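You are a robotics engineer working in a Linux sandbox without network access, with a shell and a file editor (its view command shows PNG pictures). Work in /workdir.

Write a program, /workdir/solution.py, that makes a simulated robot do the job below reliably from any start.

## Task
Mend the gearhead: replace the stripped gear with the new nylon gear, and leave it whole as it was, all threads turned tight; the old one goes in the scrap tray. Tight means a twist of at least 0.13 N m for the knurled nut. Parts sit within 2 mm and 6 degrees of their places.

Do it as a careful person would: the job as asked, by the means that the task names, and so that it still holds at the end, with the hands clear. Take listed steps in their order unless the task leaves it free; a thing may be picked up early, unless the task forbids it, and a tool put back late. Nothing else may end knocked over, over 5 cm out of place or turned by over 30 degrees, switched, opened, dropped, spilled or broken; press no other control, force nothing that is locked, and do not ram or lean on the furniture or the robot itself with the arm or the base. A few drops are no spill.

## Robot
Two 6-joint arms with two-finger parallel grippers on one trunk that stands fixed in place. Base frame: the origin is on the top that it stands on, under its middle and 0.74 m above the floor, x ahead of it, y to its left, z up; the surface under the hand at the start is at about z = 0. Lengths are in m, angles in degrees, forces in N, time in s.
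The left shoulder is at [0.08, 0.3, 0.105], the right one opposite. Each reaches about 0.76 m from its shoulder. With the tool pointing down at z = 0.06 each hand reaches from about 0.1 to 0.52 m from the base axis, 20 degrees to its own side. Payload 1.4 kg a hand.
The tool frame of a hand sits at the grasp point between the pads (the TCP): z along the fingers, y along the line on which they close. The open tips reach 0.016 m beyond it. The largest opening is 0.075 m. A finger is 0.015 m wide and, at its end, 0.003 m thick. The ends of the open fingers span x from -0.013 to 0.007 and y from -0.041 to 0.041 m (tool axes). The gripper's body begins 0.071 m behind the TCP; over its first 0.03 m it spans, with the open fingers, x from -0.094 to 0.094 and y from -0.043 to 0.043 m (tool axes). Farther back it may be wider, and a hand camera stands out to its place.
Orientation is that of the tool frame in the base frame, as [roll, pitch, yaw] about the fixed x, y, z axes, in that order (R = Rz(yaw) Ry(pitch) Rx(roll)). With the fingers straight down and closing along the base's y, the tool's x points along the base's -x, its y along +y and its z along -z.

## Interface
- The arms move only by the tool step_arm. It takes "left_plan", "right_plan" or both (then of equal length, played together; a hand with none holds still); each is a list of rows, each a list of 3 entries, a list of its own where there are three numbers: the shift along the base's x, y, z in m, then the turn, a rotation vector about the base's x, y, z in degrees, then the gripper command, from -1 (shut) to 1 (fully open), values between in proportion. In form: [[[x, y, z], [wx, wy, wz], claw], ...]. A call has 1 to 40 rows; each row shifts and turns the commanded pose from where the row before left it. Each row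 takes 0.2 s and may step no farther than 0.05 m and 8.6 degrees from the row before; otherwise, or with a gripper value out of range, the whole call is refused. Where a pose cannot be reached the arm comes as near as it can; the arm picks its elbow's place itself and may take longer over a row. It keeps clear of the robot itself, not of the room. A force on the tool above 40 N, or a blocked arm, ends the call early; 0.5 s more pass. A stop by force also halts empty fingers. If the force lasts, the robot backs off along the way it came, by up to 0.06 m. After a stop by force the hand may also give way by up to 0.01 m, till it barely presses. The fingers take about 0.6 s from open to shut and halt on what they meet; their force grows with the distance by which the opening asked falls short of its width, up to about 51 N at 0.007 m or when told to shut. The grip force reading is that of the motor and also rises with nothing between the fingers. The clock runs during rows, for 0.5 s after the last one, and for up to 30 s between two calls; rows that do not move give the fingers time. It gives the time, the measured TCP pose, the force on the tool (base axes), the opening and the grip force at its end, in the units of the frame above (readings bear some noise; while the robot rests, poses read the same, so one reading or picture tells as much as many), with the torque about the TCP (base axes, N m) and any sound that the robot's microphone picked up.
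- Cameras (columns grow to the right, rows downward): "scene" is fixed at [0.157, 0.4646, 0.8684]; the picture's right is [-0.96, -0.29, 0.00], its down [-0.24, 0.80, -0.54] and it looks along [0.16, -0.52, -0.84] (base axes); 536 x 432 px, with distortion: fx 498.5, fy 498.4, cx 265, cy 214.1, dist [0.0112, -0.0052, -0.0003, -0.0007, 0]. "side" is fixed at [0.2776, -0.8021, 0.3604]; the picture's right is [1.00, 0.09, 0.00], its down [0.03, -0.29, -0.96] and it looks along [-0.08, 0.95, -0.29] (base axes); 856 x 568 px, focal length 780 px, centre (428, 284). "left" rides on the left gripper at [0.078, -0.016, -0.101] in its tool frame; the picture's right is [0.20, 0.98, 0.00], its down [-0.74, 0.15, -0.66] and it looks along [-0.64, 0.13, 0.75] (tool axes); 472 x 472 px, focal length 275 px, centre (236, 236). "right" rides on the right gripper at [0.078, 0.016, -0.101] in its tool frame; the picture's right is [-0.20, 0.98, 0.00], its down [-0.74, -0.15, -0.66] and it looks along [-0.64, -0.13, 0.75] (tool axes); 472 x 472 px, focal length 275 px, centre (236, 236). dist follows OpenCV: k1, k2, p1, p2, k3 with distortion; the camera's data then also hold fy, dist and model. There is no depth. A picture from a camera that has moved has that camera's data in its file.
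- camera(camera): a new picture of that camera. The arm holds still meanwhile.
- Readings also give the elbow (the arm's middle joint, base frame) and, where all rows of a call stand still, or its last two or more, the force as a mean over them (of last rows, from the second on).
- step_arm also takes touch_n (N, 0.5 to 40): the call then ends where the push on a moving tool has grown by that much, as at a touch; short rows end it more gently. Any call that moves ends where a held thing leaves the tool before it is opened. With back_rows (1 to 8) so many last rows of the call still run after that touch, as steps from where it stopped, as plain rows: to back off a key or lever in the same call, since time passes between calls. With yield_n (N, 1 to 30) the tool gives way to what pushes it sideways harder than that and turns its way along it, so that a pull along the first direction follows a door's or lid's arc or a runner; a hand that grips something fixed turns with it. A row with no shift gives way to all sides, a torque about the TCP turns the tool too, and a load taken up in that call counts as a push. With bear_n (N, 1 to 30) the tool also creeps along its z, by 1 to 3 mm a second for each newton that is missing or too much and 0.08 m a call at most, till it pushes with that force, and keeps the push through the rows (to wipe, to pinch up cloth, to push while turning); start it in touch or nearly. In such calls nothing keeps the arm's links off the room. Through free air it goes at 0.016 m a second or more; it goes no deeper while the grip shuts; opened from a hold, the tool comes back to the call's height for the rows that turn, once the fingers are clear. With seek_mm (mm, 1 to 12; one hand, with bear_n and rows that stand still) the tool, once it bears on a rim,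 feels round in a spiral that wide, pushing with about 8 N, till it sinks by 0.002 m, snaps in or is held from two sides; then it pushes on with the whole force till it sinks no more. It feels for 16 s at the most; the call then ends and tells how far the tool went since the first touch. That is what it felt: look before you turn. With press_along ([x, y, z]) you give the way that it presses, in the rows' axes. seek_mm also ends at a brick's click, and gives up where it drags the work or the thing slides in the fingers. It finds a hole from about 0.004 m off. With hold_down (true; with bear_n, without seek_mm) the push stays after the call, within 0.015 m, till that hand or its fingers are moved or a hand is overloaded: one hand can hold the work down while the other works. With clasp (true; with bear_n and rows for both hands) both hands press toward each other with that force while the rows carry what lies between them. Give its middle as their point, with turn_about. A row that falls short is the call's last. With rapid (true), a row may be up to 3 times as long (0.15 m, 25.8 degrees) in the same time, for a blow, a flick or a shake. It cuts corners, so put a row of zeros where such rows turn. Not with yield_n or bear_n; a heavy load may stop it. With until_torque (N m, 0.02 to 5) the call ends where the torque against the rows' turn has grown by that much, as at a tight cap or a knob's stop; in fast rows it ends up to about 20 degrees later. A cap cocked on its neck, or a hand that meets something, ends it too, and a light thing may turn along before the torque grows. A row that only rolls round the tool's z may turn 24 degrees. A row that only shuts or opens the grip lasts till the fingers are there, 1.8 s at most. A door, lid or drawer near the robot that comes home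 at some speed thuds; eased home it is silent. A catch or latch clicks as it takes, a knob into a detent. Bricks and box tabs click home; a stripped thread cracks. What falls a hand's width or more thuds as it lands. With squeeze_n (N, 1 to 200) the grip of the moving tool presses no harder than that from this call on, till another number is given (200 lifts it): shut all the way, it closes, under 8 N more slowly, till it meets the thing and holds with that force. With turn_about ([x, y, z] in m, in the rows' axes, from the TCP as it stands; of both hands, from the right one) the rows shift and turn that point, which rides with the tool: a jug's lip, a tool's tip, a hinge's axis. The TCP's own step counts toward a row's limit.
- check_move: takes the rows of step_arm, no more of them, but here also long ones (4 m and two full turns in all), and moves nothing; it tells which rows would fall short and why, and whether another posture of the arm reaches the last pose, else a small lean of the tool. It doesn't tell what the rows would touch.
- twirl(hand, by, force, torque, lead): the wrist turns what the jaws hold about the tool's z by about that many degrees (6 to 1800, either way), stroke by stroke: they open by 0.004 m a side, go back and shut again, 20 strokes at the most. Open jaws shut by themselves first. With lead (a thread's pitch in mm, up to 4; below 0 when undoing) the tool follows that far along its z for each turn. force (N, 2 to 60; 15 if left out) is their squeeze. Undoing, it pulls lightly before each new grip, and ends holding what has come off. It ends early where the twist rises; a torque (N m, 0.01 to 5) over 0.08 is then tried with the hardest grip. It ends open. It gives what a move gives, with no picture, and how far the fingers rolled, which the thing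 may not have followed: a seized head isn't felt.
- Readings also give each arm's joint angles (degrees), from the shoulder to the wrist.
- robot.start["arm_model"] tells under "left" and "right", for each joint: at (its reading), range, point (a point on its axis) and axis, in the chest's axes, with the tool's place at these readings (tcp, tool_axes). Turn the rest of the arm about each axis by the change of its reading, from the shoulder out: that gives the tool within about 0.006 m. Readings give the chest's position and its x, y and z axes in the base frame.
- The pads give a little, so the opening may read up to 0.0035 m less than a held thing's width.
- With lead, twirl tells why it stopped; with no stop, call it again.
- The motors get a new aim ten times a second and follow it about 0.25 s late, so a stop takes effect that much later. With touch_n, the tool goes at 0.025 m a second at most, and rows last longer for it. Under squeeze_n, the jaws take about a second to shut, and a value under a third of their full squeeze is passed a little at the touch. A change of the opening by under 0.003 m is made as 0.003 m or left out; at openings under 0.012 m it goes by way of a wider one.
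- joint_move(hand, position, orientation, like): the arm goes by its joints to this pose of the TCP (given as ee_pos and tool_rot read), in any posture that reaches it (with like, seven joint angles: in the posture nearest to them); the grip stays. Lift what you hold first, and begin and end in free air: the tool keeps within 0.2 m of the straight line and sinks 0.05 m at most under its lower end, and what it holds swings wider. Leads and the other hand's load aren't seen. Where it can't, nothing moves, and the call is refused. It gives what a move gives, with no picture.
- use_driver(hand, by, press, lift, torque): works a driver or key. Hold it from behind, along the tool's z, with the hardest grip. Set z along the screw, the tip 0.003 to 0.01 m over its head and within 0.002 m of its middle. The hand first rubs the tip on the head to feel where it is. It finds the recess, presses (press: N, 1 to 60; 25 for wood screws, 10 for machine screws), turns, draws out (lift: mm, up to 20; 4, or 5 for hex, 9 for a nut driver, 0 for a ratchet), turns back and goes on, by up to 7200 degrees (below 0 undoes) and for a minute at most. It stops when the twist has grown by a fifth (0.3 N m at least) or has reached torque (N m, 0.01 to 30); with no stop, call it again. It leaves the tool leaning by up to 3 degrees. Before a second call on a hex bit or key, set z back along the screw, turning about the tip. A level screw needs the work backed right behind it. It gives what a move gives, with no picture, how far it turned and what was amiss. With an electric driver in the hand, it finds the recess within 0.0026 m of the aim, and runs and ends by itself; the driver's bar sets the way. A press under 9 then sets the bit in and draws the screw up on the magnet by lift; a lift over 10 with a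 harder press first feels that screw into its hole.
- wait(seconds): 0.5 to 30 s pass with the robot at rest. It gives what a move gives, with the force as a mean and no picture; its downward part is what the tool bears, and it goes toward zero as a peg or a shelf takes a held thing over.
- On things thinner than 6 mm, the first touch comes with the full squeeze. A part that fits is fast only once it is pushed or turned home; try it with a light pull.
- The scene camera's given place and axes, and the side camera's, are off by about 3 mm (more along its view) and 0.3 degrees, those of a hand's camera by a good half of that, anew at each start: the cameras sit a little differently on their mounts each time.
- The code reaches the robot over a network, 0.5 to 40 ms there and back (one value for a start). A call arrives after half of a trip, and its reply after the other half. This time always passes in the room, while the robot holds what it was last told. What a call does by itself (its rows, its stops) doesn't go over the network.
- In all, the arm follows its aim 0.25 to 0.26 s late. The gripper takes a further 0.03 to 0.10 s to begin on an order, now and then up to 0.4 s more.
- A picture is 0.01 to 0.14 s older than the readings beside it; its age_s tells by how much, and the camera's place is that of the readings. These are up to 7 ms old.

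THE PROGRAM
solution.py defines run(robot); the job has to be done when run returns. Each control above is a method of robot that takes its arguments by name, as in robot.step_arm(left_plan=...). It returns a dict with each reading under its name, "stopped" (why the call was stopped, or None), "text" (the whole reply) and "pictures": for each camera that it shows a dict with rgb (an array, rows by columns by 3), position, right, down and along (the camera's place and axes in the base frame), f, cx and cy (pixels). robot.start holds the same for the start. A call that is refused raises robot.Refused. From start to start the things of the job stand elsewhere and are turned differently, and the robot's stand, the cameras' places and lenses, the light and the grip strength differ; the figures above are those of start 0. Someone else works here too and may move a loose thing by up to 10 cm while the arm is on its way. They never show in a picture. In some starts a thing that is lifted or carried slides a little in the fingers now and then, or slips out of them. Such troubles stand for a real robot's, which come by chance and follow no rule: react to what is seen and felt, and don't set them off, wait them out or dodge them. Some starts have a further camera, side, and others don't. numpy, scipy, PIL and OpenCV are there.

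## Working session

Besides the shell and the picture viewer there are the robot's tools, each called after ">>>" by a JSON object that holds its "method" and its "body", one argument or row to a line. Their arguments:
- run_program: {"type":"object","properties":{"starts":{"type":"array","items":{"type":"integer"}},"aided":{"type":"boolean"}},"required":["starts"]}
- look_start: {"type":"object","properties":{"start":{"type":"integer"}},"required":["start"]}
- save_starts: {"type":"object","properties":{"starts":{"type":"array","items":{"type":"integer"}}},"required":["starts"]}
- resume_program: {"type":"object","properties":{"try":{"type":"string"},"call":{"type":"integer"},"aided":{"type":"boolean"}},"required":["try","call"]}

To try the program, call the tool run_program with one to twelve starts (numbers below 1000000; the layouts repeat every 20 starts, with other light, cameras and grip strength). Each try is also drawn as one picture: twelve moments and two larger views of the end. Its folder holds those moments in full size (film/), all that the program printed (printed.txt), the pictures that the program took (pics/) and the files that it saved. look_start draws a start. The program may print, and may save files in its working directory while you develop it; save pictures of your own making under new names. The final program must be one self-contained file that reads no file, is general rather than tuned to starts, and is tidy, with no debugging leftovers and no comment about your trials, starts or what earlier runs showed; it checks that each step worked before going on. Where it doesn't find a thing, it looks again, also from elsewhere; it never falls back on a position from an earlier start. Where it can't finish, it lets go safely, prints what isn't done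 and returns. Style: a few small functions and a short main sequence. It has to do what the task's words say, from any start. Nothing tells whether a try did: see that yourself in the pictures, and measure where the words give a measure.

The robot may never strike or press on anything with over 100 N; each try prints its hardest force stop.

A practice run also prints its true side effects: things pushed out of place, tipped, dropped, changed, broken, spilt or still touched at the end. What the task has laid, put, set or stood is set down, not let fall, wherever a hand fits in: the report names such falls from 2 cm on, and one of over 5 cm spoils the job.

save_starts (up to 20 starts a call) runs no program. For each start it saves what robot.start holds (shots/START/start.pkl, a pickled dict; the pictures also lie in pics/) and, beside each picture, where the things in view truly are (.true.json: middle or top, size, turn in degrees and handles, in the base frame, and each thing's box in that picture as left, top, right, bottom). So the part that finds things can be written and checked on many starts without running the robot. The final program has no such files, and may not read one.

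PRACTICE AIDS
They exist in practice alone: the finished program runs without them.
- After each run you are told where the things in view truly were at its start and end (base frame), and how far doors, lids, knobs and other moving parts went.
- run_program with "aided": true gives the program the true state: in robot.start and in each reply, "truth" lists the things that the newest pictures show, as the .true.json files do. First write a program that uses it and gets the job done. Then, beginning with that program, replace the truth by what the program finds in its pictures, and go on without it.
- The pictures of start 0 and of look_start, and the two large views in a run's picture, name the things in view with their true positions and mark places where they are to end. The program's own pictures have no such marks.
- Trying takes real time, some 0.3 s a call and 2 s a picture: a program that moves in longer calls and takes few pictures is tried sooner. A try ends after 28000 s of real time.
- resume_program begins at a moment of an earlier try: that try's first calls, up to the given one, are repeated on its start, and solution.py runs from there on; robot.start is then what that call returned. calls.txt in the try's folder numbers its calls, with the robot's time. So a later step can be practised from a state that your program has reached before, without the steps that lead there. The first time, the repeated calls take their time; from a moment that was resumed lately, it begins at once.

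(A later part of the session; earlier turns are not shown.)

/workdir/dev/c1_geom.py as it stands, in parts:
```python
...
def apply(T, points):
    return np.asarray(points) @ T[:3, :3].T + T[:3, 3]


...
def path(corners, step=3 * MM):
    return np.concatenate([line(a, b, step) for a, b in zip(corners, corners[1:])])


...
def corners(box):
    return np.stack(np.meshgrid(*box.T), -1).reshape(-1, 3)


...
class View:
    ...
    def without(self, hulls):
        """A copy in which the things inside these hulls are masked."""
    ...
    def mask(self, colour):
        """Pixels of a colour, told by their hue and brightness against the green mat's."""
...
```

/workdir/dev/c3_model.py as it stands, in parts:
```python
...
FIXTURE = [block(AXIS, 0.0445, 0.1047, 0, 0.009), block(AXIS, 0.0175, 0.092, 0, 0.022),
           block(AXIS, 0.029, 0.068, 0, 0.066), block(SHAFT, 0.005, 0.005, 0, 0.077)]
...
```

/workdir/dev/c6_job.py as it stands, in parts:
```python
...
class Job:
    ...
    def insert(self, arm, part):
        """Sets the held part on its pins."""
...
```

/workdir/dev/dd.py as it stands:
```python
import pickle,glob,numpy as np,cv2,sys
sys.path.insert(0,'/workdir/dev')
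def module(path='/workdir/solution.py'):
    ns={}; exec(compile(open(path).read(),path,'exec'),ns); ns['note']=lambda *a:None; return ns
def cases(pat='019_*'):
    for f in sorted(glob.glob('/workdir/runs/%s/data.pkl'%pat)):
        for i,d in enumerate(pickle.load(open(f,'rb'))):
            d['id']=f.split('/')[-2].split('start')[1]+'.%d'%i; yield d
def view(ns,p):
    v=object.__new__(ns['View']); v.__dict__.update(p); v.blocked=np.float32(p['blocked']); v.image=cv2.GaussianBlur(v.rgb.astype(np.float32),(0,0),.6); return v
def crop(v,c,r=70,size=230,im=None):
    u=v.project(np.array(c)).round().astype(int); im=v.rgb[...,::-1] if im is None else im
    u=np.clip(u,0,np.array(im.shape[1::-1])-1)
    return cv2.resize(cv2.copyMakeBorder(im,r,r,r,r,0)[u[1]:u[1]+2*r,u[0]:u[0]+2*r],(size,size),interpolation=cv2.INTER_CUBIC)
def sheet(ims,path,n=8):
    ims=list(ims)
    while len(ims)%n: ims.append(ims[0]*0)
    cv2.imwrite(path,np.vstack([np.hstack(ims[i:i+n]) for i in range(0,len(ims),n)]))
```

View /workdir/runs/020_start200/film.png

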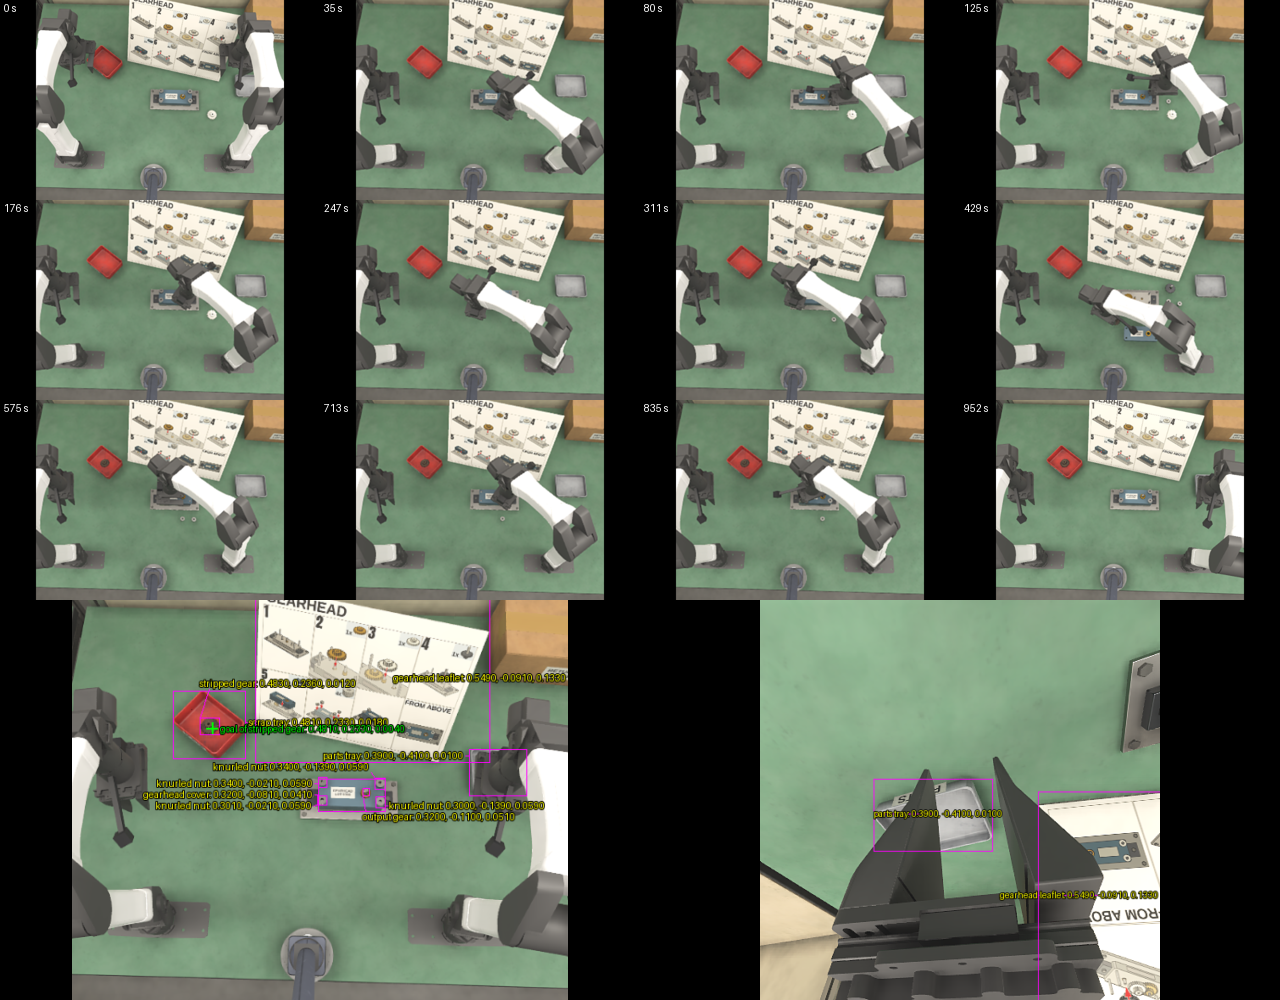

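```bash
cd /workdir; mkdir -p dev/old/v5; cp dev/c[0-9]_* dev/old/v5/; cp solution.py dev/old/v5/solution_final.py; cat dev/p1.py; ls runs/020_start200 runs/020_start200/pics | head -30
```

```text
from dd import *
import time
ns=module(); globals().update({k:v for k,v in ns.items() if not k.startswith('__') and k not in('run','log','load','save')})
SOL={'nut':[(9.2,3,13),(5.6,0,3)],'output gear':[(21,14.7,20.7),(7.6,0,14.7),(3.8,20.7,52)],'new gear':[(19.5,0,5.7),(9,5.7,14.8)]}
SOL['stripped gear']=SOL['new gear']; SOL['brass gear']=[(19.5,0,5.7),(9,5.7,12.8)]
SOL={k:np.array(v)*MM for k,v in SOL.items()}
BORE={'nut':[(3,0),(3,13)],'output gear':[(2.4,0)],'new gear':[(2.8,0),(3,14.8)]}; BORE['stripped gear']=BORE['new gear']
P=dict(N=48,pre=1.3,blur=(3,2,1.2),grid=3,ax=180,k=30,lam=0.0)
def contour(name,slant,count):
    solids=SOL[name]; ray=np.array([0,np.sin(slant),np.cos(slant)])
    rims=[(r,z) for r,z0,z1 in solids for z in (z0,z1)]+[(r*MM,z*MM) for r,z in BORE[name]]
    pairs=np.concatenate([ring(AXIS,r,z,int(6283*r)) for r,z in rims]+[line((s*r,0,z0),(s*r,0,z1),MM) for r,z0,z1 in solids for s in(-1,1)])
    probes=pairs[:,:1]+np.arange(1,50)[:,None]*MM*ray
    rr,z=np.linalg.norm(probes[...,:2],axis=2),probes[...,2]
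    hidden=np.any([(rr<r-.2*MM)&(z>z0)&(z<z1) for r,z0,z1 in solids],(0,2))
    along=pairs[:,1]-pairs[:,0]; along/=np.linalg.norm(along,axis=1,keepdims=True)
    length=np.cumsum(np.linalg.norm(np.cross(along,ray),axis=1)*~hidden)
    pairs[:,1]=pairs[:,0]+along*MM*.3
    return pairs[np.searchsorted(length,(np.arange(count)+.5)/count*length[-1])]
TAB={}
def table(name):
    if name not in TAB: TAB[name]=np.float32([contour(name,b*5*DEG,P['N']) for b in range(37)])
    return TAB[name]
def hulls_of(name,T):
    if name=='cover': return [apply(T,COVER.hull)]
    if name=='scrap tray': return []
    return [apply(T,np.vstack([ring(AXIS,r,z)[:,0] for z in(z0,z1)])) for r,z0,z1 in SOL[name]]
def relief(d,bench):
    H=[apply(d['frame'],corners(b)) for b in (block(AXIS,.0445,.1047,0,.006),block(AXIS,.0175,.092,0,.018),block(AXIS,.029,.068,0,.024))]
    for i,(n,T,f,s) in enumerate(d['parts']):
        if T is not None and i!=d['index'] and (f or n=='cover' or T[2,3]<.001): H+=hulls_of(n,T)
    known=np.zeros(bench.bare.shape,np.float32)
    for h in H: known=np.maximum(known,bench.patch(h)*np.float32(h[:,2].max()))
    return known
def field(v,pre,blur):
    im=cv2.GaussianBlur(v.image,(0,0),pre)
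    gx,gy=(cv2.Sobel(im,cv2.CV_32F,*o)/8 for o in((1,0),(0,1)))
    xx,xy,yy=(gx*gx).sum(2),(gx*gy).sum(2),(gy*gy).sum(2)
    f=np.dstack([xx-yy,2*xy])*((1-v.blocked)/(xx+yy+P['k']))[...,None]
    return np.dstack([cv2.GaussianBlur(f,(0,0),blur),1-v.blocked])
def score(views,fields,name,c,a):
    """c: centre of the widest solid"""
    out=[]; tab=table(name)-np.float32([0,0,SOL[name][0,1:].mean()])
    for k in range(0,len(c),8000):
        cc,aa=c[k:k+8000],a[k:k+8000]; tot=0; seen=0
        for v,f in zip(views,fields):
            ray=v.pose[:3,3]-cc; ray/=np.linalg.norm(ray,axis=1,keepdims=True)
            cos=(ray*aa).sum(1); u=np.cross(ray,aa)+1e-9; u/=np.linalg.norm(u,axis=1,keepdims=True)
            B=np.float32(np.stack([u,np.cross(aa,u),aa],1)@v.pose[:3,:3])
            pts=tab[(np.arccos(np.clip(cos,-1,1))/(5*DEG)).round().astype(int)].reshape(len(cc),-1,3)@B+np.float32((cc-v.pose[:3,3])@v.pose[:3,:3])[:,None]
            px=(pts[...,:2]/pts[...,2:]*np.float32(v.focal)+np.float32(v.centre)).reshape(len(cc),-1,2,2)
            s=sample(f,px[:,:,0]); t=px[:,:,1]-px[:,:,0]; tx,ty=t[...,0],t[...,1]
            tot=tot+((s[...,0]*(ty*ty-tx*tx)-2*s[...,1]*tx*ty)/(tx*tx+ty*ty+1e-9)).mean(1); seen=seen+s[...,2].mean(1)
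        out.append(tot/np.maximum(seen,2))
    return np.concatenate(out)
def sphere(n):
    z=np.linspace(1,-1,n); ph=np.arange(n)*2.39996; r=np.sqrt(1-z*z); return np.c_[r*np.cos(ph),r*np.sin(ph),z]
def basis(a):
    u=np.cross([.3,.8,.01],a); u/=np.linalg.norm(u,axis=-1,keepdims=True); return np.stack([u,np.cross(a,u),a],-1)
def find(d,views,near,reach):
    name=d['name']; bench=Bench(); H=relief(d,bench); sol=SOL[name]; mid=sol[0,1:].mean()
    g=steps(reach,P['grid']*MM); xy=np.stack(np.meshgrid(g,g,[0]),-1).reshape(-1,3)+[near[0],near[1],0]
    ok=cv2.dilate(np.uint8(d['bare']|(H>0)),np.ones((3,3)))[tuple(bench.cells(xy).T[::-1])]>0; xy=xy[ok]
    col={'nut':'other','new gear':'pale','output gear':'other','stripped gear':'dark'}[name]
    masks=[np.maximum(cv2.dilate(v.mask(col)*(1-v.mask('blue')),np.ones((7,7))),v.blocked) for v in views]
    def coloured(c):
        ok=np.ones(len(c),bool); n=0
        for v,m in zip(views,masks):
            p=np.clip(v.project(c).round().astype(int),0,471); ok&=m[p[:,1],p[:,0]]>0; n=n+(v.blocked[p[:,1],p[:,0]]<.5)
        return ok&(n>=2)
    xy=xy[np.any([coloured(xy+[0,0,z]) for z in np.arange(3,80,4)*MM],0)]
    surf=np.vstack([ring(AXIS,r,z-mid,10)[:,0] for r,z0,z1 in sol for z in(z0,z1)]); C=[];A=[]
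    for a in sphere(P['ax']):
        pts=surf@basis(a).T; cells=bench.cells(xy[:,None]+pts)
        z=(H[cells[...,1],cells[...,0]]-pts[:,2]).max(1)
        for dz in(0,.005):
            c=xy+np.outer(z+dz,[0,0,1]); c=c[coloured(c)]; C.append(c); A.append(np.tile(a,(len(c),1)))
    c,a=np.vstack(C),np.vstack(A); n0=len(c); rng=np.random.default_rng(0)
    if not n0: return 0,None,None,0
    F=[field(v,P['pre']*1.3,P['blur'][0]) for v in views]; s=score(views,F,name,c,a); k=np.argsort(-s)[:400]; c,a=c[k],a[k]
    for blur,sc,keep in((P['blur'][0],1,150),(P['blur'][1],.6,60),(P['blur'][1],.4,30),(P['blur'][2],.25,20),(P['blur'][2],.12,10)):
        F=[field(v,P['pre']*min(1,blur/2),blur) for v in views]; m=60
        noise=rng.normal(size=(len(c),m,6))*sc; noise[:,0]=0
        cc=c[:,None]+noise[...,:3]*1.8*MM; aa=a[:,None]+noise[...,3:]*.13; aa/=np.linalg.norm(aa,axis=2,keepdims=True)
        s=score(views,F,name,cc.reshape(-1,3),aa.reshape(-1,3)).reshape(len(c),m); b=s.argmax(1); i=np.arange(len(c))
        k=np.argsort(-s[i,b])[:keep]; c,a,s=cc[i,b][k],aa[i,b][k],s[i,b][k]
    return s[0],c[0],a[0],n0
def draw(v,name,c,a):
    im=v.rgb[...,::-1].copy(); im=cv2.resize(im,None,fx=2,fy=2,interpolation=cv2.INTER_CUBIC)
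    ray=v.pose[:3,3]-c; ray/=norm(ray); u=np.cross(ray,a); u/=norm(u); B=np.stack([u,np.cross(a,u),a])
    pts=(contour(name,np.arccos(ray@a),120)[:,0]-[0,0,SOL[name][0,1:].mean()])@B+c
    for p in v.project(pts): cv2.circle(im,tuple(np.int32((p+.5)*2)),1,(0,0,255),-1)
    return im
def sub_crop(v,im,c,r):
    u=np.clip(((v.project(np.array(c))+.5)*2).round().astype(int),0,943)
    return cv2.resize(cv2.copyMakeBorder(im,r,r,r,r,0)[u[1]:u[1]+2*r,u[0]:u[0]+2*r],(150,150),interpolation=cv2.INTER_AREA)
if __name__=='__main__':
    ims=[]
    for x in sys.argv[2:]: k,v=x.split('='); P[k]=eval(v)
    for d in cases():
        t=d['truth']
        if not t or t['centre'][2]<0 or d['name']=='cover' or sys.argv[1] not in d['name']: continue
        views=[view(ns,p) for p in d['close']+d['after']]; tc=np.array(t['centre'])
        views=[v for v in views if v.free(v.project(tc)[None])[0]][:3]
        if len(views)<2: continue
        t0=time.time(); s,c,a,n0=find(d,views,tc+[.021,-.032,0],.1)
        if c is None: print(d['id'],'none'); continue
        sol=SOL[d['name']]; mid=c+a*(sol[:,2].max()/2-sol[0,1:].mean()); e=norm(mid-tc)*1000; tilt=np.degrees(np.arccos(a[2]))
        bad=e>7 or abs(tilt-t['tilt'])>15
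        print(d['id'],d['name'],'v',len(views),'z%d'%(tc[2]*1000),'score %.2f err %.1f tilt %d/%d n %d t %.1f'%(s,e,tilt,t['tilt'],n0,time.time()-t0),'BAD'*int(bad),flush=True)
        if bad or d['name']!='nut':
            for v in (views*2)[:3]:
                im=sub_crop(v,draw(v,d['name'],c,a),c,60 if d['name']=='nut' else 130); cv2.putText(im,'%s %.2f'%(d['id'],s),(2,12),0,.45,(0,255,255)); ims.append(im)
    if ims: sheet(ims,'/tmp/a_%s.png'%sys.argv[1],12)
runs/020_start200:
calls.txt
film
film.png
pics
printed.txt
solution.py

runs/020_start200/pics:
000_left.json
000_left.png
000_right.json
000_right.png
000_scene.json
000_scene.png
000_side.json
000_side.png
003_scene.json
003_scene.png
004_side.json
004_side.png
005_right.json
005_right.png
006_left.json
006_left.png
008_left.json
008_left.png
011_left.json
011_left.png
013_left.json
```

```bash
cd /workdir/dev; cat > /tmp/v1.py <<'E'
import sys; sys.path.insert(0,'/workdir/dev')
from dd import *
ns=module()
ims=[]
for d in cases():
    t=d['truth']
    print(d['id'],d['name'],t and (np.round(np.array(t['centre'])*1000),t['tilt']),len(d['close']))
    if not t or d['name']!='output gear': continue
    vs=[view(ns,p) for p in d['close']+d['after']]
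    row=[crop(v,t['centre'],80,260) for v in vs]
    while len(row)<5: row.append(row[0]*0)
    cv2.putText(row[0],d['id']+' t%d'%t['tilt'],(2,14),0,.5,(0,255,255)); ims+=row
sheet(ims,'/tmp/o.png',5)
E
python3 /tmp/v1.py
```

```text
0.0 nut (array([ 227., -150.,    7.]), 0) 2
0.1 nut (array([ 339., -139.,   65.]), 0) 2
0.2 nut (array([302., -52.,  60.]), 0) 2
0.3 nut (array([328., -90.,  60.]), 0) 2
0.4 output gear (array([ 321., -116.,   45.]), 97) 2
0.5 new gear (array([ 284., -270.,    8.]), 0) 2
1.0 nut (array([ 255., -163.,   25.]), 0) 2
1.1 nut (array([ 294., -315.,    9.]), 90) 2
1.2 nut (array([264., -29.,  62.]), 90) 2
1.3 nut (array([289., -21.,  65.]), 0) 2
1.4 output gear (array([ 270., -110.,   51.]), 0) 2
1.5 new gear (array([ 336., -224.,    8.]), 0) 2
12.0 nut (array([300., -89.,  65.]), 0) 2
12.1 nut (array([316., -94.,  60.]), 0) 2
12.2 nut (array([172.,  86.,   9.]), 90) 2
12.3 nut (array([320., 130.,   7.]), 180) 2
12.4 cover (array([320., -30.,  41.]), 0) 2
13.0 nut (array([ 159., -194.,    7.]), 180) 0
13.1 nut (array([ 351., -388.,    7.]), 0) 2
13.2 nut (array([ 254., -105.,   60.]), 0) 2
13.3 nut (array([ 287., -112.,   60.]), 0) 2
13.4 output gear (array([ 262., -186.,   40.]), 123) 2
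13.5 new gear (array([214., -83.,  10.]), 161) 2
16.0 nut (array([ 290., -139.,   60.]), 0) 2
16.1 nut (array([ 288., -293.,    7.]), 180) 2
16.2 nut (array([ 286., -922., -731.]), 90) 0
16.3 nut (array([284., -83.,  60.]), 0) 2
16.4 output gear (array([ 248., -110.,   49.]), 54) 2
16.5 new gear (array([ 320., -230.,    8.]), 0) 2
19.0 nut (array([-443., -108., -731.]), 90) 0
19.1 nut (array([ 232., -372.,    7.]), 180) 2
19.2 nut (array([ 105., -251.,    9.]), 90) 0
19.3 nut (array([381.,  -8.,   9.]), 90) 0
19.4 output gear (array([ 320., -110.,   51.]), 0) 2
19.5 new gear (array([ 230., -148.,    8.]), 0) 2
2.0 nut (array([340., -89.,  60.]), 0) 2
2.1 nut (array([262., -53.,   7.]), 180) 2
2.2 nut (array([300., -89.,  65.]), 0) 2
2.3 nut (array([312.,  14.,  60.]), 180) 2
2.4 output gear (array([ 332., -120.,   44.]), 0) 2
2.5 stripped gear (array([320., -29.,  39.]), 0) 2
2.6 new gear (array([ 290., -227.,    8.]), 180) 2
3.0 nut (array([ 135., -254.,    9.]), 90) 0
4.0 nut (array([240., -61.,  13.]), 0) 2
4.1 nut (array([257., -97.,   9.]), 90) 2
4.2 nut (array([191.,  74.,   9.]), 90) 2
4.3 nut (array([199., 206.,   7.]), 180) 2
4.4 cover (array([274.,  22.,  76.]), 0) 2
8.0 nut (array([ 300., -139.,   65.]), 0) 2
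8.1 nut (array([ 493., -144.,    9.]), 90) 0
8.2 nut (array([153.,   9.,   9.]), 90) 2
8.3 nut (array([335., -39.,  60.]), 0) 2
8.4 output gear (array([ 329., -140.,   46.]), 90) 2
8.5 new gear (array([ 276., -236.,    8.]), 0) 2
```

View /tmp/o.png

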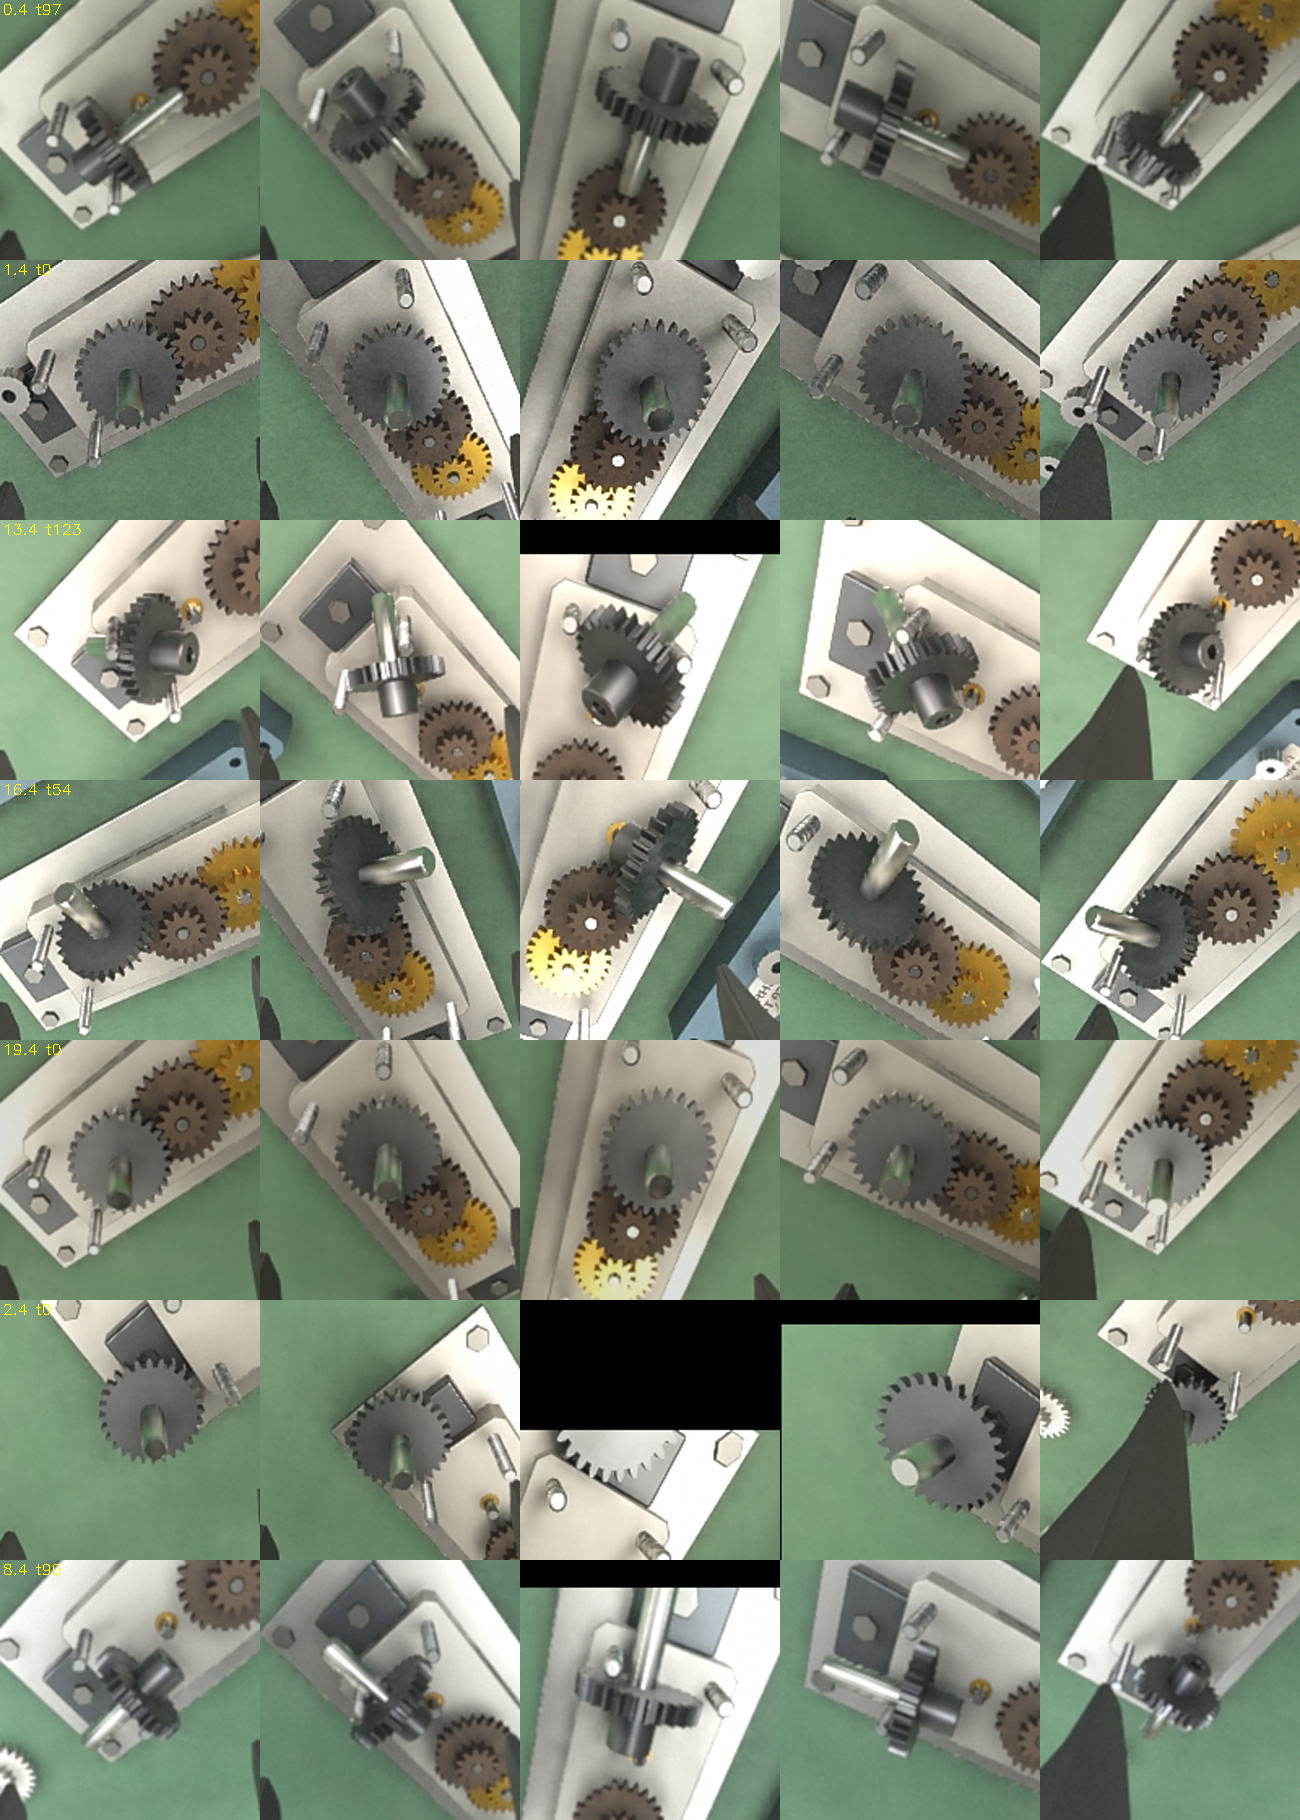

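```bash
cd /workdir/runs; grep -l "MISHAP" */log.txt | tr '\n' ' '; echo; grep -H "MISHAP" 01[0-8]*/log.txt | cut -c1-150; echo; grep -n "=====\|truth:.*output" 018_start129/log.txt | cut -c1-220 | head -60
```

```text
013_start24/log.txt 013_start35/log.txt 014_start41/log.txt 014_start57/log.txt 018_start108/log.txt 018_start124/log.txt 018_start129/log.txt 
013_start24/log.txt:  # MISHAP the gearhead is not where it was seen
013_start35/log.txt:  # MISHAP the gearhead is not where it was seen
013_start35/log.txt:  # MISHAP the gearhead is not where it was seen
013_start35/log.txt:  # MISHAP the gearhead is not where it was seen
013_start35/log.txt:  # MISHAP the gearhead is not where it was seen
013_start35/log.txt:  # MISHAP the gearhead is not where it was seen
013_start35/log.txt:  # MISHAP the gearhead is not where it was seen
014_start41/log.txt:  # MISHAP the output gear has slipped from the fingers
014_start57/log.txt:  # MISHAP the right hand was stopped on its way
014_start57/log.txt:  # MISHAP the right hand was stopped on its way
014_start57/log.txt:  # MISHAP the right hand was stopped on its way
014_start57/log.txt:  # MISHAP the right hand was stopped on its way
014_start57/log.txt:  # MISHAP the right hand was stopped on its way
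014_start57/log.txt:  # MISHAP the right hand was stopped on its way
018_start108/log.txt:  # MISHAP the output gear has slipped from the fingers
018_start108/log.txt:  # MISHAP the right hand was stopped on its way
018_start124/log.txt:  # MISHAP the cover has slipped from the fingers
018_start129/log.txt:  # MISHAP the right hand was stopped on its way
018_start129/log.txt:  # MISHAP the right hand was stopped on its way
018_start129/log.txt:  # MISHAP the right hand was stopped on its way
018_start129/log.txt:  # MISHAP the right hand was stopped on its way
018_start129/log.txt:  # MISHAP the right hand was stopped on its way
018_start129/log.txt:  # MISHAP the right hand was stopped on its way

40:===== take off nut
58:     truth: knurled nut [300, -139, 60] t0 y127 | knurled nut [300, -21, 60] t0 y-90 | knurled nut [339, -139, 60] t0 y-90 | knurled nut [339, -21, 60] t0 y-90 | output gear [320, -110, 51] t0 y-89
155:===== take off nut
267:===== take off nut
376:===== take off nut
489:===== take off cover
528:===== take off output gear
544:     truth: output gear [321, -108, 66] t0 y-89
546:     truth: output gear [349, -279, 105] t0 y-179
553:     truth: output gear [351, -279, 37] t0 y180
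555:     truth: output gear [349, -280, 33] t0 y180
557:     truth: output gear [351, -280, 31] t0 y180
559:     truth: output gear [350, -280, 28] t0 y180
561:     truth: output gear [350, -280, 26] t0 y180
564:     truth: output gear [350, -280, 26] t1 y180
568:     truth: output gear [350, -280, 26] t0 y180
570:===== take off stripped gear
663:===== put on new gear
755:===== put on output gear
763:     truth: output gear [382, -231, 24] t45 y172
```

```bash
cd /workdir/runs; sed -n 556,575p 018_start129/log.txt | cut -c1-200; echo ...; sed -n 753,775p 018_start129/log.txt | cut -c1-220; echo; grep -n -B12 -A25 "MISHAP" 014_start41/log.txt | cut -c1-220 | head -70; grep -n -B10 -A3 "MISHAP the output" 018_start108/log.txt | cut -c1-220;  grep -n -B6 -A12 "MISHAP" 018_start124/log.txt | cut -c1-220
```

```text
261 step r n1 d[ 0.5  0.2 -3. ] w[0.  0.  0.1] g0.0  -> t419/947 [ 351.5 -281.3   46.1] F [0.7, 0.8, 0.1] Mz 0.01 o8.9 gf52 
     truth: output gear [351, -280, 31] t0 y180
262 step r n1 d[-0.5  0.1 -3. ] w[0.  0.2 0.1] g0.0  -> t419/948 [ 350.9 -280.9   43.7] F [-0.4, 0.2, -0.7] Mz -0.01 o8.9 gf52 
     truth: output gear [350, -280, 28] t0 y180
263 step r n1 d[-0.1  0.1 -3. ] w[ 0.1 -0.1  0.2] g0.0  -> t420/949 [ 351.4 -280.7   41.9] F [1.7, 0.1, 0.9] Mz -0.02 o8.9 gf52 
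     truth: output gear [350, -280, 26] t0 y180
264 step r n1 d[-0.5  0.1 -3. ] w[0.  0.  0.2] g0.0  -> t421/950 [ 351.3 -280.6   41.6] F [1.3, -0.5, 4.7] Mz -0.01 o8.9 gf52 
265 step r n1 d[-0.4  0.1 -3. ] w[0.  0.  0.2] g0.0  -> t422/951 [ 350.9 -281.    41.5] F [-0.5, -0.3, 5.7] Mz -0.01 o8.9 gf52 
     truth: output gear [350, -280, 26] t1 y180
266 step r n1 d[ 0.5 -1.3  4.8] w[-0.2 -0.3 -0.6] g0.0  -> t422/953 [ 350.4 -281.7   41.9] F [-3.4, -0.6, 0.8] Mz -0.11 o8.9 gf52 
  # set down 0.03
267 step r n3 d[ 0.2 -0.  30. ] w[-0.  0. -0.] g17.5  -> t424/955 [ 349.  -281.7   66.7] F [-3.0, -0.2, -1.0] Mz -0.01 o17.8 gf0 
     truth: output gear [350, -280, 26] t0 y180
=== checkpoint 06 after call 267
===== take off stripped gear
268 step r n8 d[-30.1 206.6  55.6] w[-0.8  0.2 75.9] g37.5  -> t426/957 [317.2 -74.7 122.9] F [-2.1, -1.0, -1.8] Mz 0.0 o37.7 gf0 
269 camera right
     truth: brass gear [320, -51, 31] t0 y-90 | stripped gear [320, -79, 39] t0 y-90
  # locate share 0.90 n 290 [-0.6  0.6 -0.  -0.7  0.3  1.9]  288
  # at [ -2.46   1.85 122.91]
...
355 step r n3 d[ 0.2  0.1 30. ] w[-0. -0. -0.] g29.5  -> t504/1132 [318.6 -76.4  76.4] F [-0.8, 0.5, -0.8] Mz -0.03 o30.0 gf0 
=== checkpoint 08 after call 355
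===== put on output gear
356 step r n8 d[  31.4 -205.6   43.1] w[  1.4  -0.4 -88.6] g27.5  -> t507/1137 [ 349.7 -280.3  122.3] F [-1.4, -0.5, -1.4] Mz 0.01 o27.0 gf0 
357 camera right
  # locate share 0.82 n 83 [ 0.5 -0.3 -0.3 -0.8 -2.5 -3.1]  93
  # at [  29.78 -200.17  123.42]
  # search output gear 0.02 0.9995002
  # output gear share 0.84 n 126 [-0.3 -0.3  0.   0.  -0.1 -1.2] [ 356.996 -287.959    0.043] -89.7521463258035
358 step r n3 d[  0.8   0.3 -51.4] w[ 0.5 -0.  -0.5] g21.5  -> t509/1141 [ 350.6 -280.9   72.2] F [-0.4, -0.1, 0.4] Mz 0.01 o21.8 gf0 
     truth: output gear [382, -231, 24] t45 y172
359 camera right
  # locate share 0.83 n 53 [ 0.   0.6  0.2  0.9 -0.4  1.4]  56
  # at [  30.49 -200.12   73.66]
  # search output gear 0.02 0
  # search output gear 0.13 0.9919845
  # output gear share 0.17 n 26 [-0.1 -0.   0.  -0.   0.   1.6] [ 401.742 -227.763    0.008] -93.66197196789675
360 step r n6 d[-98.3 -43.   51.4] w[-0.6  0.3 -8.4] g21.5  -> t511/1145 [ 255.8 -321.7  124.6] F [2.3, 0.2, 0.6] Mz 0.01 o21.8 gf0 
361 camera scene
  # hunt output gear 0.13 0.0006868168
  # hunt output gear 0.5 0.76135004
362 step r n11 d[ 31.7 427.8   1.4] w[ 8.6 -4.   8.6] g27.5  -> t514/1152 [285.1 102.9 124.9] F [-2.9, -5.6, -2.1] Mz 0.06 o27.8 gf0 
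363 camera right

728-  # output gear share 0.86 n 122 [-0.7  0.2 -0.1 -0.5  0.1  5.8] [ 332.672 -232.874   -0.07 ] -75.68078182914336
729-347 step r n2 d[ -1.8   1.1 -11.5] w[ 0.  -0.3  0.6] g21.5  -> t483/1253 [ 336.4 -229.8   60.1] F [-0.1, -0.6, 0.9] Mz 0.02 o22.0 gf0 
730-348 step r n2 d[  1.5  -1.1 -15.9] w[ 0.1 -0.4  0.1] g21.5  -> t484/1254 [ 337.8 -230.4   45.4] F [1.2, 1.3, -0.2] Mz -0.04 o22.0 gf0 
731-349 step r n1 d[ 0.2 -1.  -3.9] w[-0.1  0.3  0.1] g21.5  -> t484/1255 [ 337.  -230.7   40.8] F [0.0, -0.3, 0.1] Mz 0.0 o22.0 gf0 
732-350 step r n1 d[ 0.8 -0.9 -0.4] w[-0.1  0.3  0.1] g21.5  -> t485/1256 [ 337.2 -231.1   37.9] F [-0.8, -0.8, 0.4] Mz 0.01 o22.0 gf0 
733-351 step r n1 d[ 0.2 -0.9  1.8] w[ 0.  -0.2 -0.1] g21.5  -> t486/1257 [ 338.3 -231.5   39.1] F [-0.9, 0.1, -0.4] Mz -0.01 o22.0 gf0 
734-352 step r n2 d[0. 0. 0.] w[0. 0. 0.] g0.0  -> t487/1260 [ 338.7 -231.9   39. ] F [0.3, 0.31, 0.08] Mz 0.03 o9.0 gf50 
735-     truth: output gear [338, -233, 26] t0 y-165
736-353 camera right
737-  # hold share 0.87 n 97 [ 0.1 -0.2 -0.  -2.3 -1.5 -2.4] [ 0.522 -0.223 40.742] [ 0.156 -0.083]
738-354 step r n14 d[-71.9 123.4  85.3] w[ 0.5 -1.3 67.2] g0.0  -> t488/1263 [ 337.1 -232.5  121.5] F [-0.5, 0.1, -1.5] Mz -0.01 o0.0 gf39 stopped in row 4 (right hand): the held thing left the tool; the commanded pose i
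739-     truth: output gear [340, -231, 26] t0 y-171
740:  # MISHAP the output gear has slipped from the fingers
741-355 step r n1 d[0. 0. 0.] w[0. 0. 0.] g17.5  -> t489/1265 [ 337.8 -231.9  120.8] F [-0.12, -0.13, 0.36] Mz 0.03 o17.0 gf0 
742-     truth: output gear [339, -230, 26] t0 y-171
743-356 step r n3 d[0.3 0.8 2. ] w[ 0.  -0.   0.1] g17.5  -> t490/1266 [ 337.7 -231.5  122.1] F [0.05, -0.49, -0.31] Mz 0.02 o17.0 gf0 
744-357 step r n3 d[-0.8 -0.4  0. ] w[ 0.1 -0.4 -0.1] g27.5  -> t492/1270 [ 338.6 -231.8  122.7] F [0.7, 1.4, 1.1] Mz -0.02 o28.0 gf0 
745-358 camera right
746-  # locate share 0.85 n 106 [-0.5 -0.2  0.4 -0.7  3.5  0.4]  108
747-  # at [  68.72 -153.11  124.29]
748-  # search output gear 0.02 0.9995002
749-  # output gear share 0.90 n 135 [-0.1 -0.1  0.   0.   0.  -3.1] [ 333.995 -229.84     0.032] -81.82393428807454
750-359 step r n3 d[  1.    2.8 -52.2] w[ 0.  -0.  -6.3] g21.5  -> t494/1274 [ 339.4 -229.8   74. ] F [0.7, 0.1, 0.2] Mz 0.02 o22.0 gf0 
751-360 camera right
752-  # locate share 0.95 n 77 [-0.  -0.2  0.  -0.1  0.3  0.8]  70
753-  # at [  69.16 -151.25   75.5 ]
754-  # search output gear 0.02 0.988861
755-  # output gear share 0.84 n 120 [  0.1  -0.6   0.1   0.1   0.4 -33. ] [ 333.814 -229.841    0.052] -81.71463808677281
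756-361 step r n2 d[  0.2   0.6 -13.5] w[-0.1  0.2 -0.2] g21.5  -> t495/1276 [ 338.6 -229.4   60.1] F [0.5, 0.0, -0.3] Mz 0.0 o22.0 gf0 
757-362 step r n2 d[  0.9   0.8 -15.6] w[-0.  -0.  -0.1] g21.5  -> t496/1277 [ 338.3 -229.1   44.3] F [0.2, -1.0, 1.3] Mz 0.03 o22.0 gf0 
758-363 step r n1 d[ 0.9  0.6 -2.9] w[-0.   0.   0.1] g21.5  -> t497/1278 [ 339.9 -228.    40.9] F [-0.5, 0.4, 1.8] Mz -0.02 o22.0 gf0 
759-364 step r n2 d[0. 0. 0.] w[0. 0. 0.] g0.0  -> t498/1280 [ 340.1 -228.7   40.6] F [0.7, 0.19, 1.51] Mz -0.03 o9.0 gf50 
760-     truth: output gear [339, -231, 26] t0 y-171
761-365 camera right
762-  # hold share 0.92 n 103 [ 0.3 -0.1 -0.  -3.6  1.2 29.9] [ 0.299 -0.123 42.401] [-0.14  -0.163]
763-366 step r n15 d[-73.  119.2  84.9] w[ 0.6 -1.8 73.1] g0.0  -> t501/1287 [ 266.8 -108.8  123.1] F [-0.9, -0.2, -2.8] Mz -0.06 o9.0 gf50 
764-     truth: output gear [270, -110, 108] t0 y-99
765-367 camera right
540-252 step r n1 d[-1.2 -0.1 -3.5] w[ 0.2 -0.1  0. ] g25.5  -> t388/922 [ 317.5 -110.1   65.1] F [1.3, 1.3, 0.2] Mz -0.04 o25.5 gf0 
541-253 step r n1 d[-0.8 -0.1 -0.4] w[ 0.1 -0.1  0. ] g25.5  -> t388/923 [ 315.8 -110.3   63.9] F [0.9, 1.2, 1.1] Mz -0.02 o25.5 gf0 
542-254 step r n2 d[0. 0. 0.] w[0. 0. 0.] g0.0  -> t390/925 [ 315.3 -109.9   63.1] F [0.42, 0.14, 0.77] Mz 0.01 o8.7 gf53 
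543-     truth: output gear [320, -110, 51] t0 y-88
544-255 camera right
545-  # hold share 0.77 n 87 [ -0.3  -0.2  -0.   -1.9   4.9 -22. ] [ 0.215 -0.213 40.493] [0.033 0.244]
546-256 step r n5 d[ 0.1  0.  21.5] w[ 0. -0. -0.] g0.0  -> t391/929 [ 314.9 -110.    79.2] F [0.1, -0.3, -2.6] Mz -0.01 o8.7 gf53 
547-     truth: output gear [320, -110, 66] t1 y-88 | stripped gear [320, -79, 39] t0 y-91
548-257 step r n17 d[  44.5 -171.2   38.5] w[ -0.9   0.8 -91.6] g0.0  -> t393/933 [ 323.7 -140.9  121. ] F [-1.8, -1.5, -1.8] Mz 0.03 o0.0 gf38 stopped in row 6 (right hand): the held thing left the tool; the commanded p
549-     truth: brass gear [320, -50, 31] t0 y-90 | output gear [407, -99, 18] t115 y-85 | stripped gear [320, -79, 39] t0 y-89
550:  # MISHAP the output gear has slipped from the fingers
551-258 step r n1 d[0. 0. 0.] w[0. 0. 0.] g17.5  -> t394/935 [ 323.8 -140.7  121. ] F [-0.51, -0.48, -0.24] Mz -0.01 o17.1 gf0 
552-     truth: output gear [445, -118, 17] t120 y-176
553-259 step r n3 d[-0.   0.7  2.2] w[ 0.  -0.1  0.2] g17.5  -> t395/937 [ 323.8 -140.3  122.9] F [-1.05, -0.38, -0.84] Mz 0.0 o17.1 gf0 
501-  # hold share 1.00 n 128 [-1.1  0.  -0.  -1.6 -0.5  0.1] [-17.644   0.084  28.128] [-0.242 -0.52 ]
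502-  # locate share 0.78 n 128 [-0.   0.3 -0.2 -0.7  1.3  5. ]  130
503-  # at [-100.98  -51.14  120.25]
504-  # spot [164. -16.   0.] 0 513
505-243 step r n4 d[ -2.9   1.3 -84.1] w[ 0.7 -0.6 -0.3] g0.0  -> t391/891 [171.4 -37.9  63.3] F [1.0, 0.4, 0.1] Mz 0.04 o0.0 gf38 stopped in row 4 (right hand): the held thing left the tool; the commanded pose is now th
506-     truth: gearhead cover [160, -17, 17] t0 y-79
507:  # MISHAP the cover has slipped from the fingers
508-244 step r n1 d[0. 0. 0.] w[0. 0. 0.] g67.0  -> t392/892 [171.8 -38.2  63.4] F [-0.11, 0.06, -0.06] Mz -0.02 o67.3 gf0 
509-245 step r n4 d[ 1.  -0.6 64.5] w[-0.   0.1 -0.1] g67.0  -> t394/894 [173.5 -39.8 124.9] F [-0.21, -0.24, -1.14] Mz 0.01 o67.3 gf0 
510-246 step r n3 d[0.1 0.1 0.2] w[-1.   0.8 -0.3] g75.0  -> t395/896 [173.2 -39.  128.2] F [0.3, -1.0, -1.3] Mz 0.0 o74.9 gf0 
511-247 camera right
512-  # locate share 0.89 n 250 [ 0.1 -0.  -0.   0.5 -0.2 -0.2]  253
513-  # at [-100.72  -50.08  125.28]
514-  # search cover 0.02 0.99966675
515-  # cover share 1.00 n 158 [  0.1  -0.6  -0.1  -0.    0.2 -13.3] [157.113 -19.973  -0.085] 11.23886967793836
516-248 step r n3 d[ -5.9  -4.1 -67.3] w[-0.   0.6 11.1] g71.0  -> t397/900 [168.7 -42.5  61.7] F [0.6, 0.0, 1.2] Mz 0.01 o70.9 gf0 
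517-249 camera right
518-  # locate share 0.82 n 99 [-0.5 -0.1  0.2 -0.6  0.2 -1.2]  103
519-  # at [-104.31  -54.76   58.99]
```

```bash
cd /workdir/dev; cat > /tmp/v2.py <<'E'
import sys; sys.path.insert(0,'/workdir/dev')
from dd import *
ns=module()
def tones(v):
    light=np.log(cv2.GaussianBlur(v.image,(0,0),.6)+6)
    tone=np.dstack([light[...,[0,2]]-light[...,[1]],light[...,0]])
    mat=tone[(tone[...,:2].sum(2)<-.27)&(tone[...,:2].max(2)<0)]
    return np.moveaxis(tone-np.median(mat,0),2,0)
ims=[]
for d in cases():
    t=d['truth']
    if not t or d['name']!='output gear': continue
    for v in [view(ns,p) for p in (d['close']+d['after'][:1])]:
        red,blue,bright=tones(v)
        other=v.mask('other')>0
        steel=other&(bright<.55)&(np.abs(red-blue)<.2)
        im=np.dstack([steel*255,other*120,(other&(bright<.55))*200]).astype(np.uint8)
        ims+=[crop(v,t['centre'],80,200),crop(v,t['centre'],80,200,im)]
sheet(ims,'/tmp/o.png',6)
E
python3 /tmp/v2.py
```

```text
(no output)
```

View /tmp/o.png

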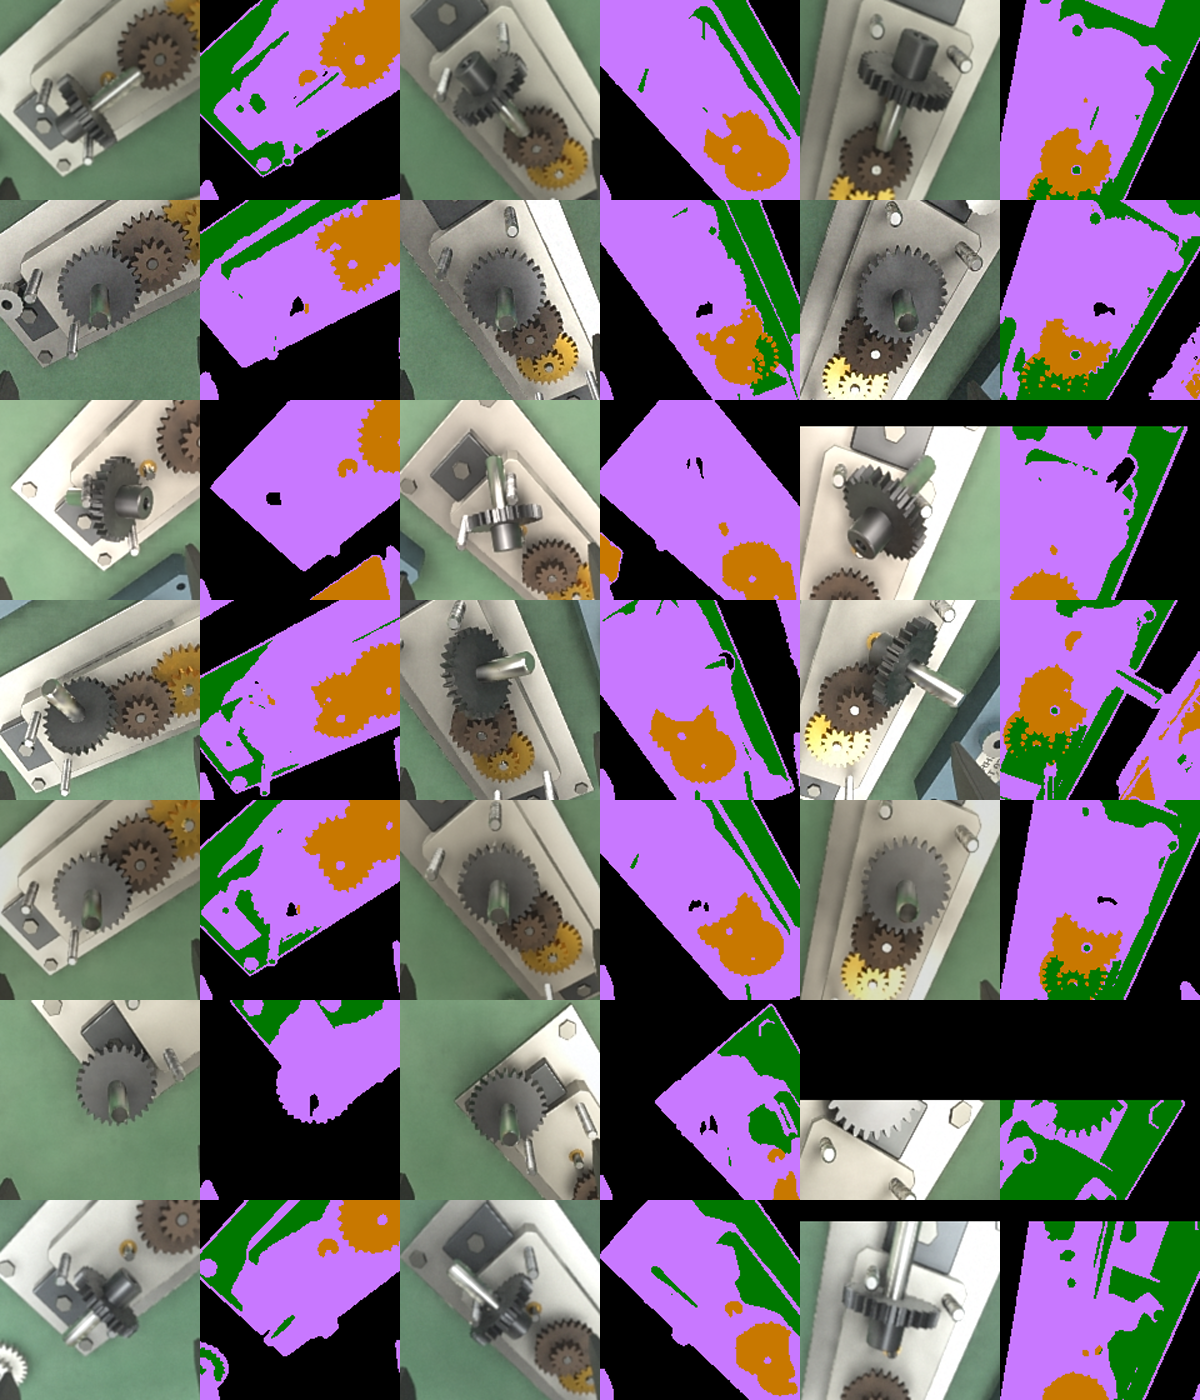

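```bash
cd /workdir/dev; cat > /tmp/v2.py <<'E'
import sys; sys.path.insert(0,'/workdir/dev')
from dd import *
ns=module(); globals().update({k:v for k,v in ns.items() if k in('apply','corners','FIXTURE')})
def tones(v):
    light=np.log(cv2.GaussianBlur(v.image,(0,0),.6)+6)
    tone=np.dstack([light[...,[0,2]]-light[...,[1]],light[...,0]])
    mat=tone[(tone[...,:2].sum(2)<-.27)&(tone[...,:2].max(2)<0)]
    return np.moveaxis(tone-np.median(mat,0),2,0)
ims=[]
for d in cases():
    t=d['truth']
    if not t or d['name']!='output gear': continue
    for v in [view(ns,p) for p in (d['close']+d['after'][:1])]:
        red,blue,bright=tones(v)
        other=v.mask('other')>0
        fx=(v.without([apply(d['frame'],corners(FIXTURE[0]))]).blocked>v.blocked)&other
        q=np.percentile(bright[fx],[25,40,50,75]); print(d['id'],q.round(2))
        steel=other&(bright<q[2]-.25)&(np.abs(red-blue)<.2)
        im=np.dstack([steel*255,other*120,(other&(bright<.15))*200]).astype(np.uint8)
        ims+=[crop(v,t['centre'],80,200),crop(v,t['centre'],80,200,im)]
sheet(ims,'/tmp/o.png',6)
E
python3 /tmp/v2.py
```

```text
0.4 [0.09 0.23 0.31 0.49]
0.4 [-0.06  0.15  0.28  0.55]
0.4 [0.13 0.31 0.39 0.63]
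1.4 [-0.03  0.14  0.28  0.56]
1.4 [-0.03  0.13  0.25  0.64]
1.4 [0.03 0.31 0.41 0.64]
13.4 [0.01 0.22 0.29 0.44]
13.4 [-0.05  0.14  0.21  0.42]
13.4 [0.04 0.27 0.36 0.52]
16.4 [-0.02  0.15  0.26  0.45]
16.4 [-0.05  0.18  0.3   0.51]
16.4 [0.2  0.38 0.46 0.62]
19.4 [0.06 0.19 0.31 0.52]
19.4 [-0.07  0.16  0.29  0.54]
19.4 [0.11 0.26 0.36 0.57]
2.4 [0.02 0.18 0.4  0.6 ]
2.4 [-0.04  0.13  0.38  0.68]
2.4 [0.38 0.5  0.55 0.67]
8.4 [0.07 0.2  0.3  0.53]
8.4 [-0.01  0.18  0.32  0.68]
8.4 [0.17 0.34 0.43 0.64]
```

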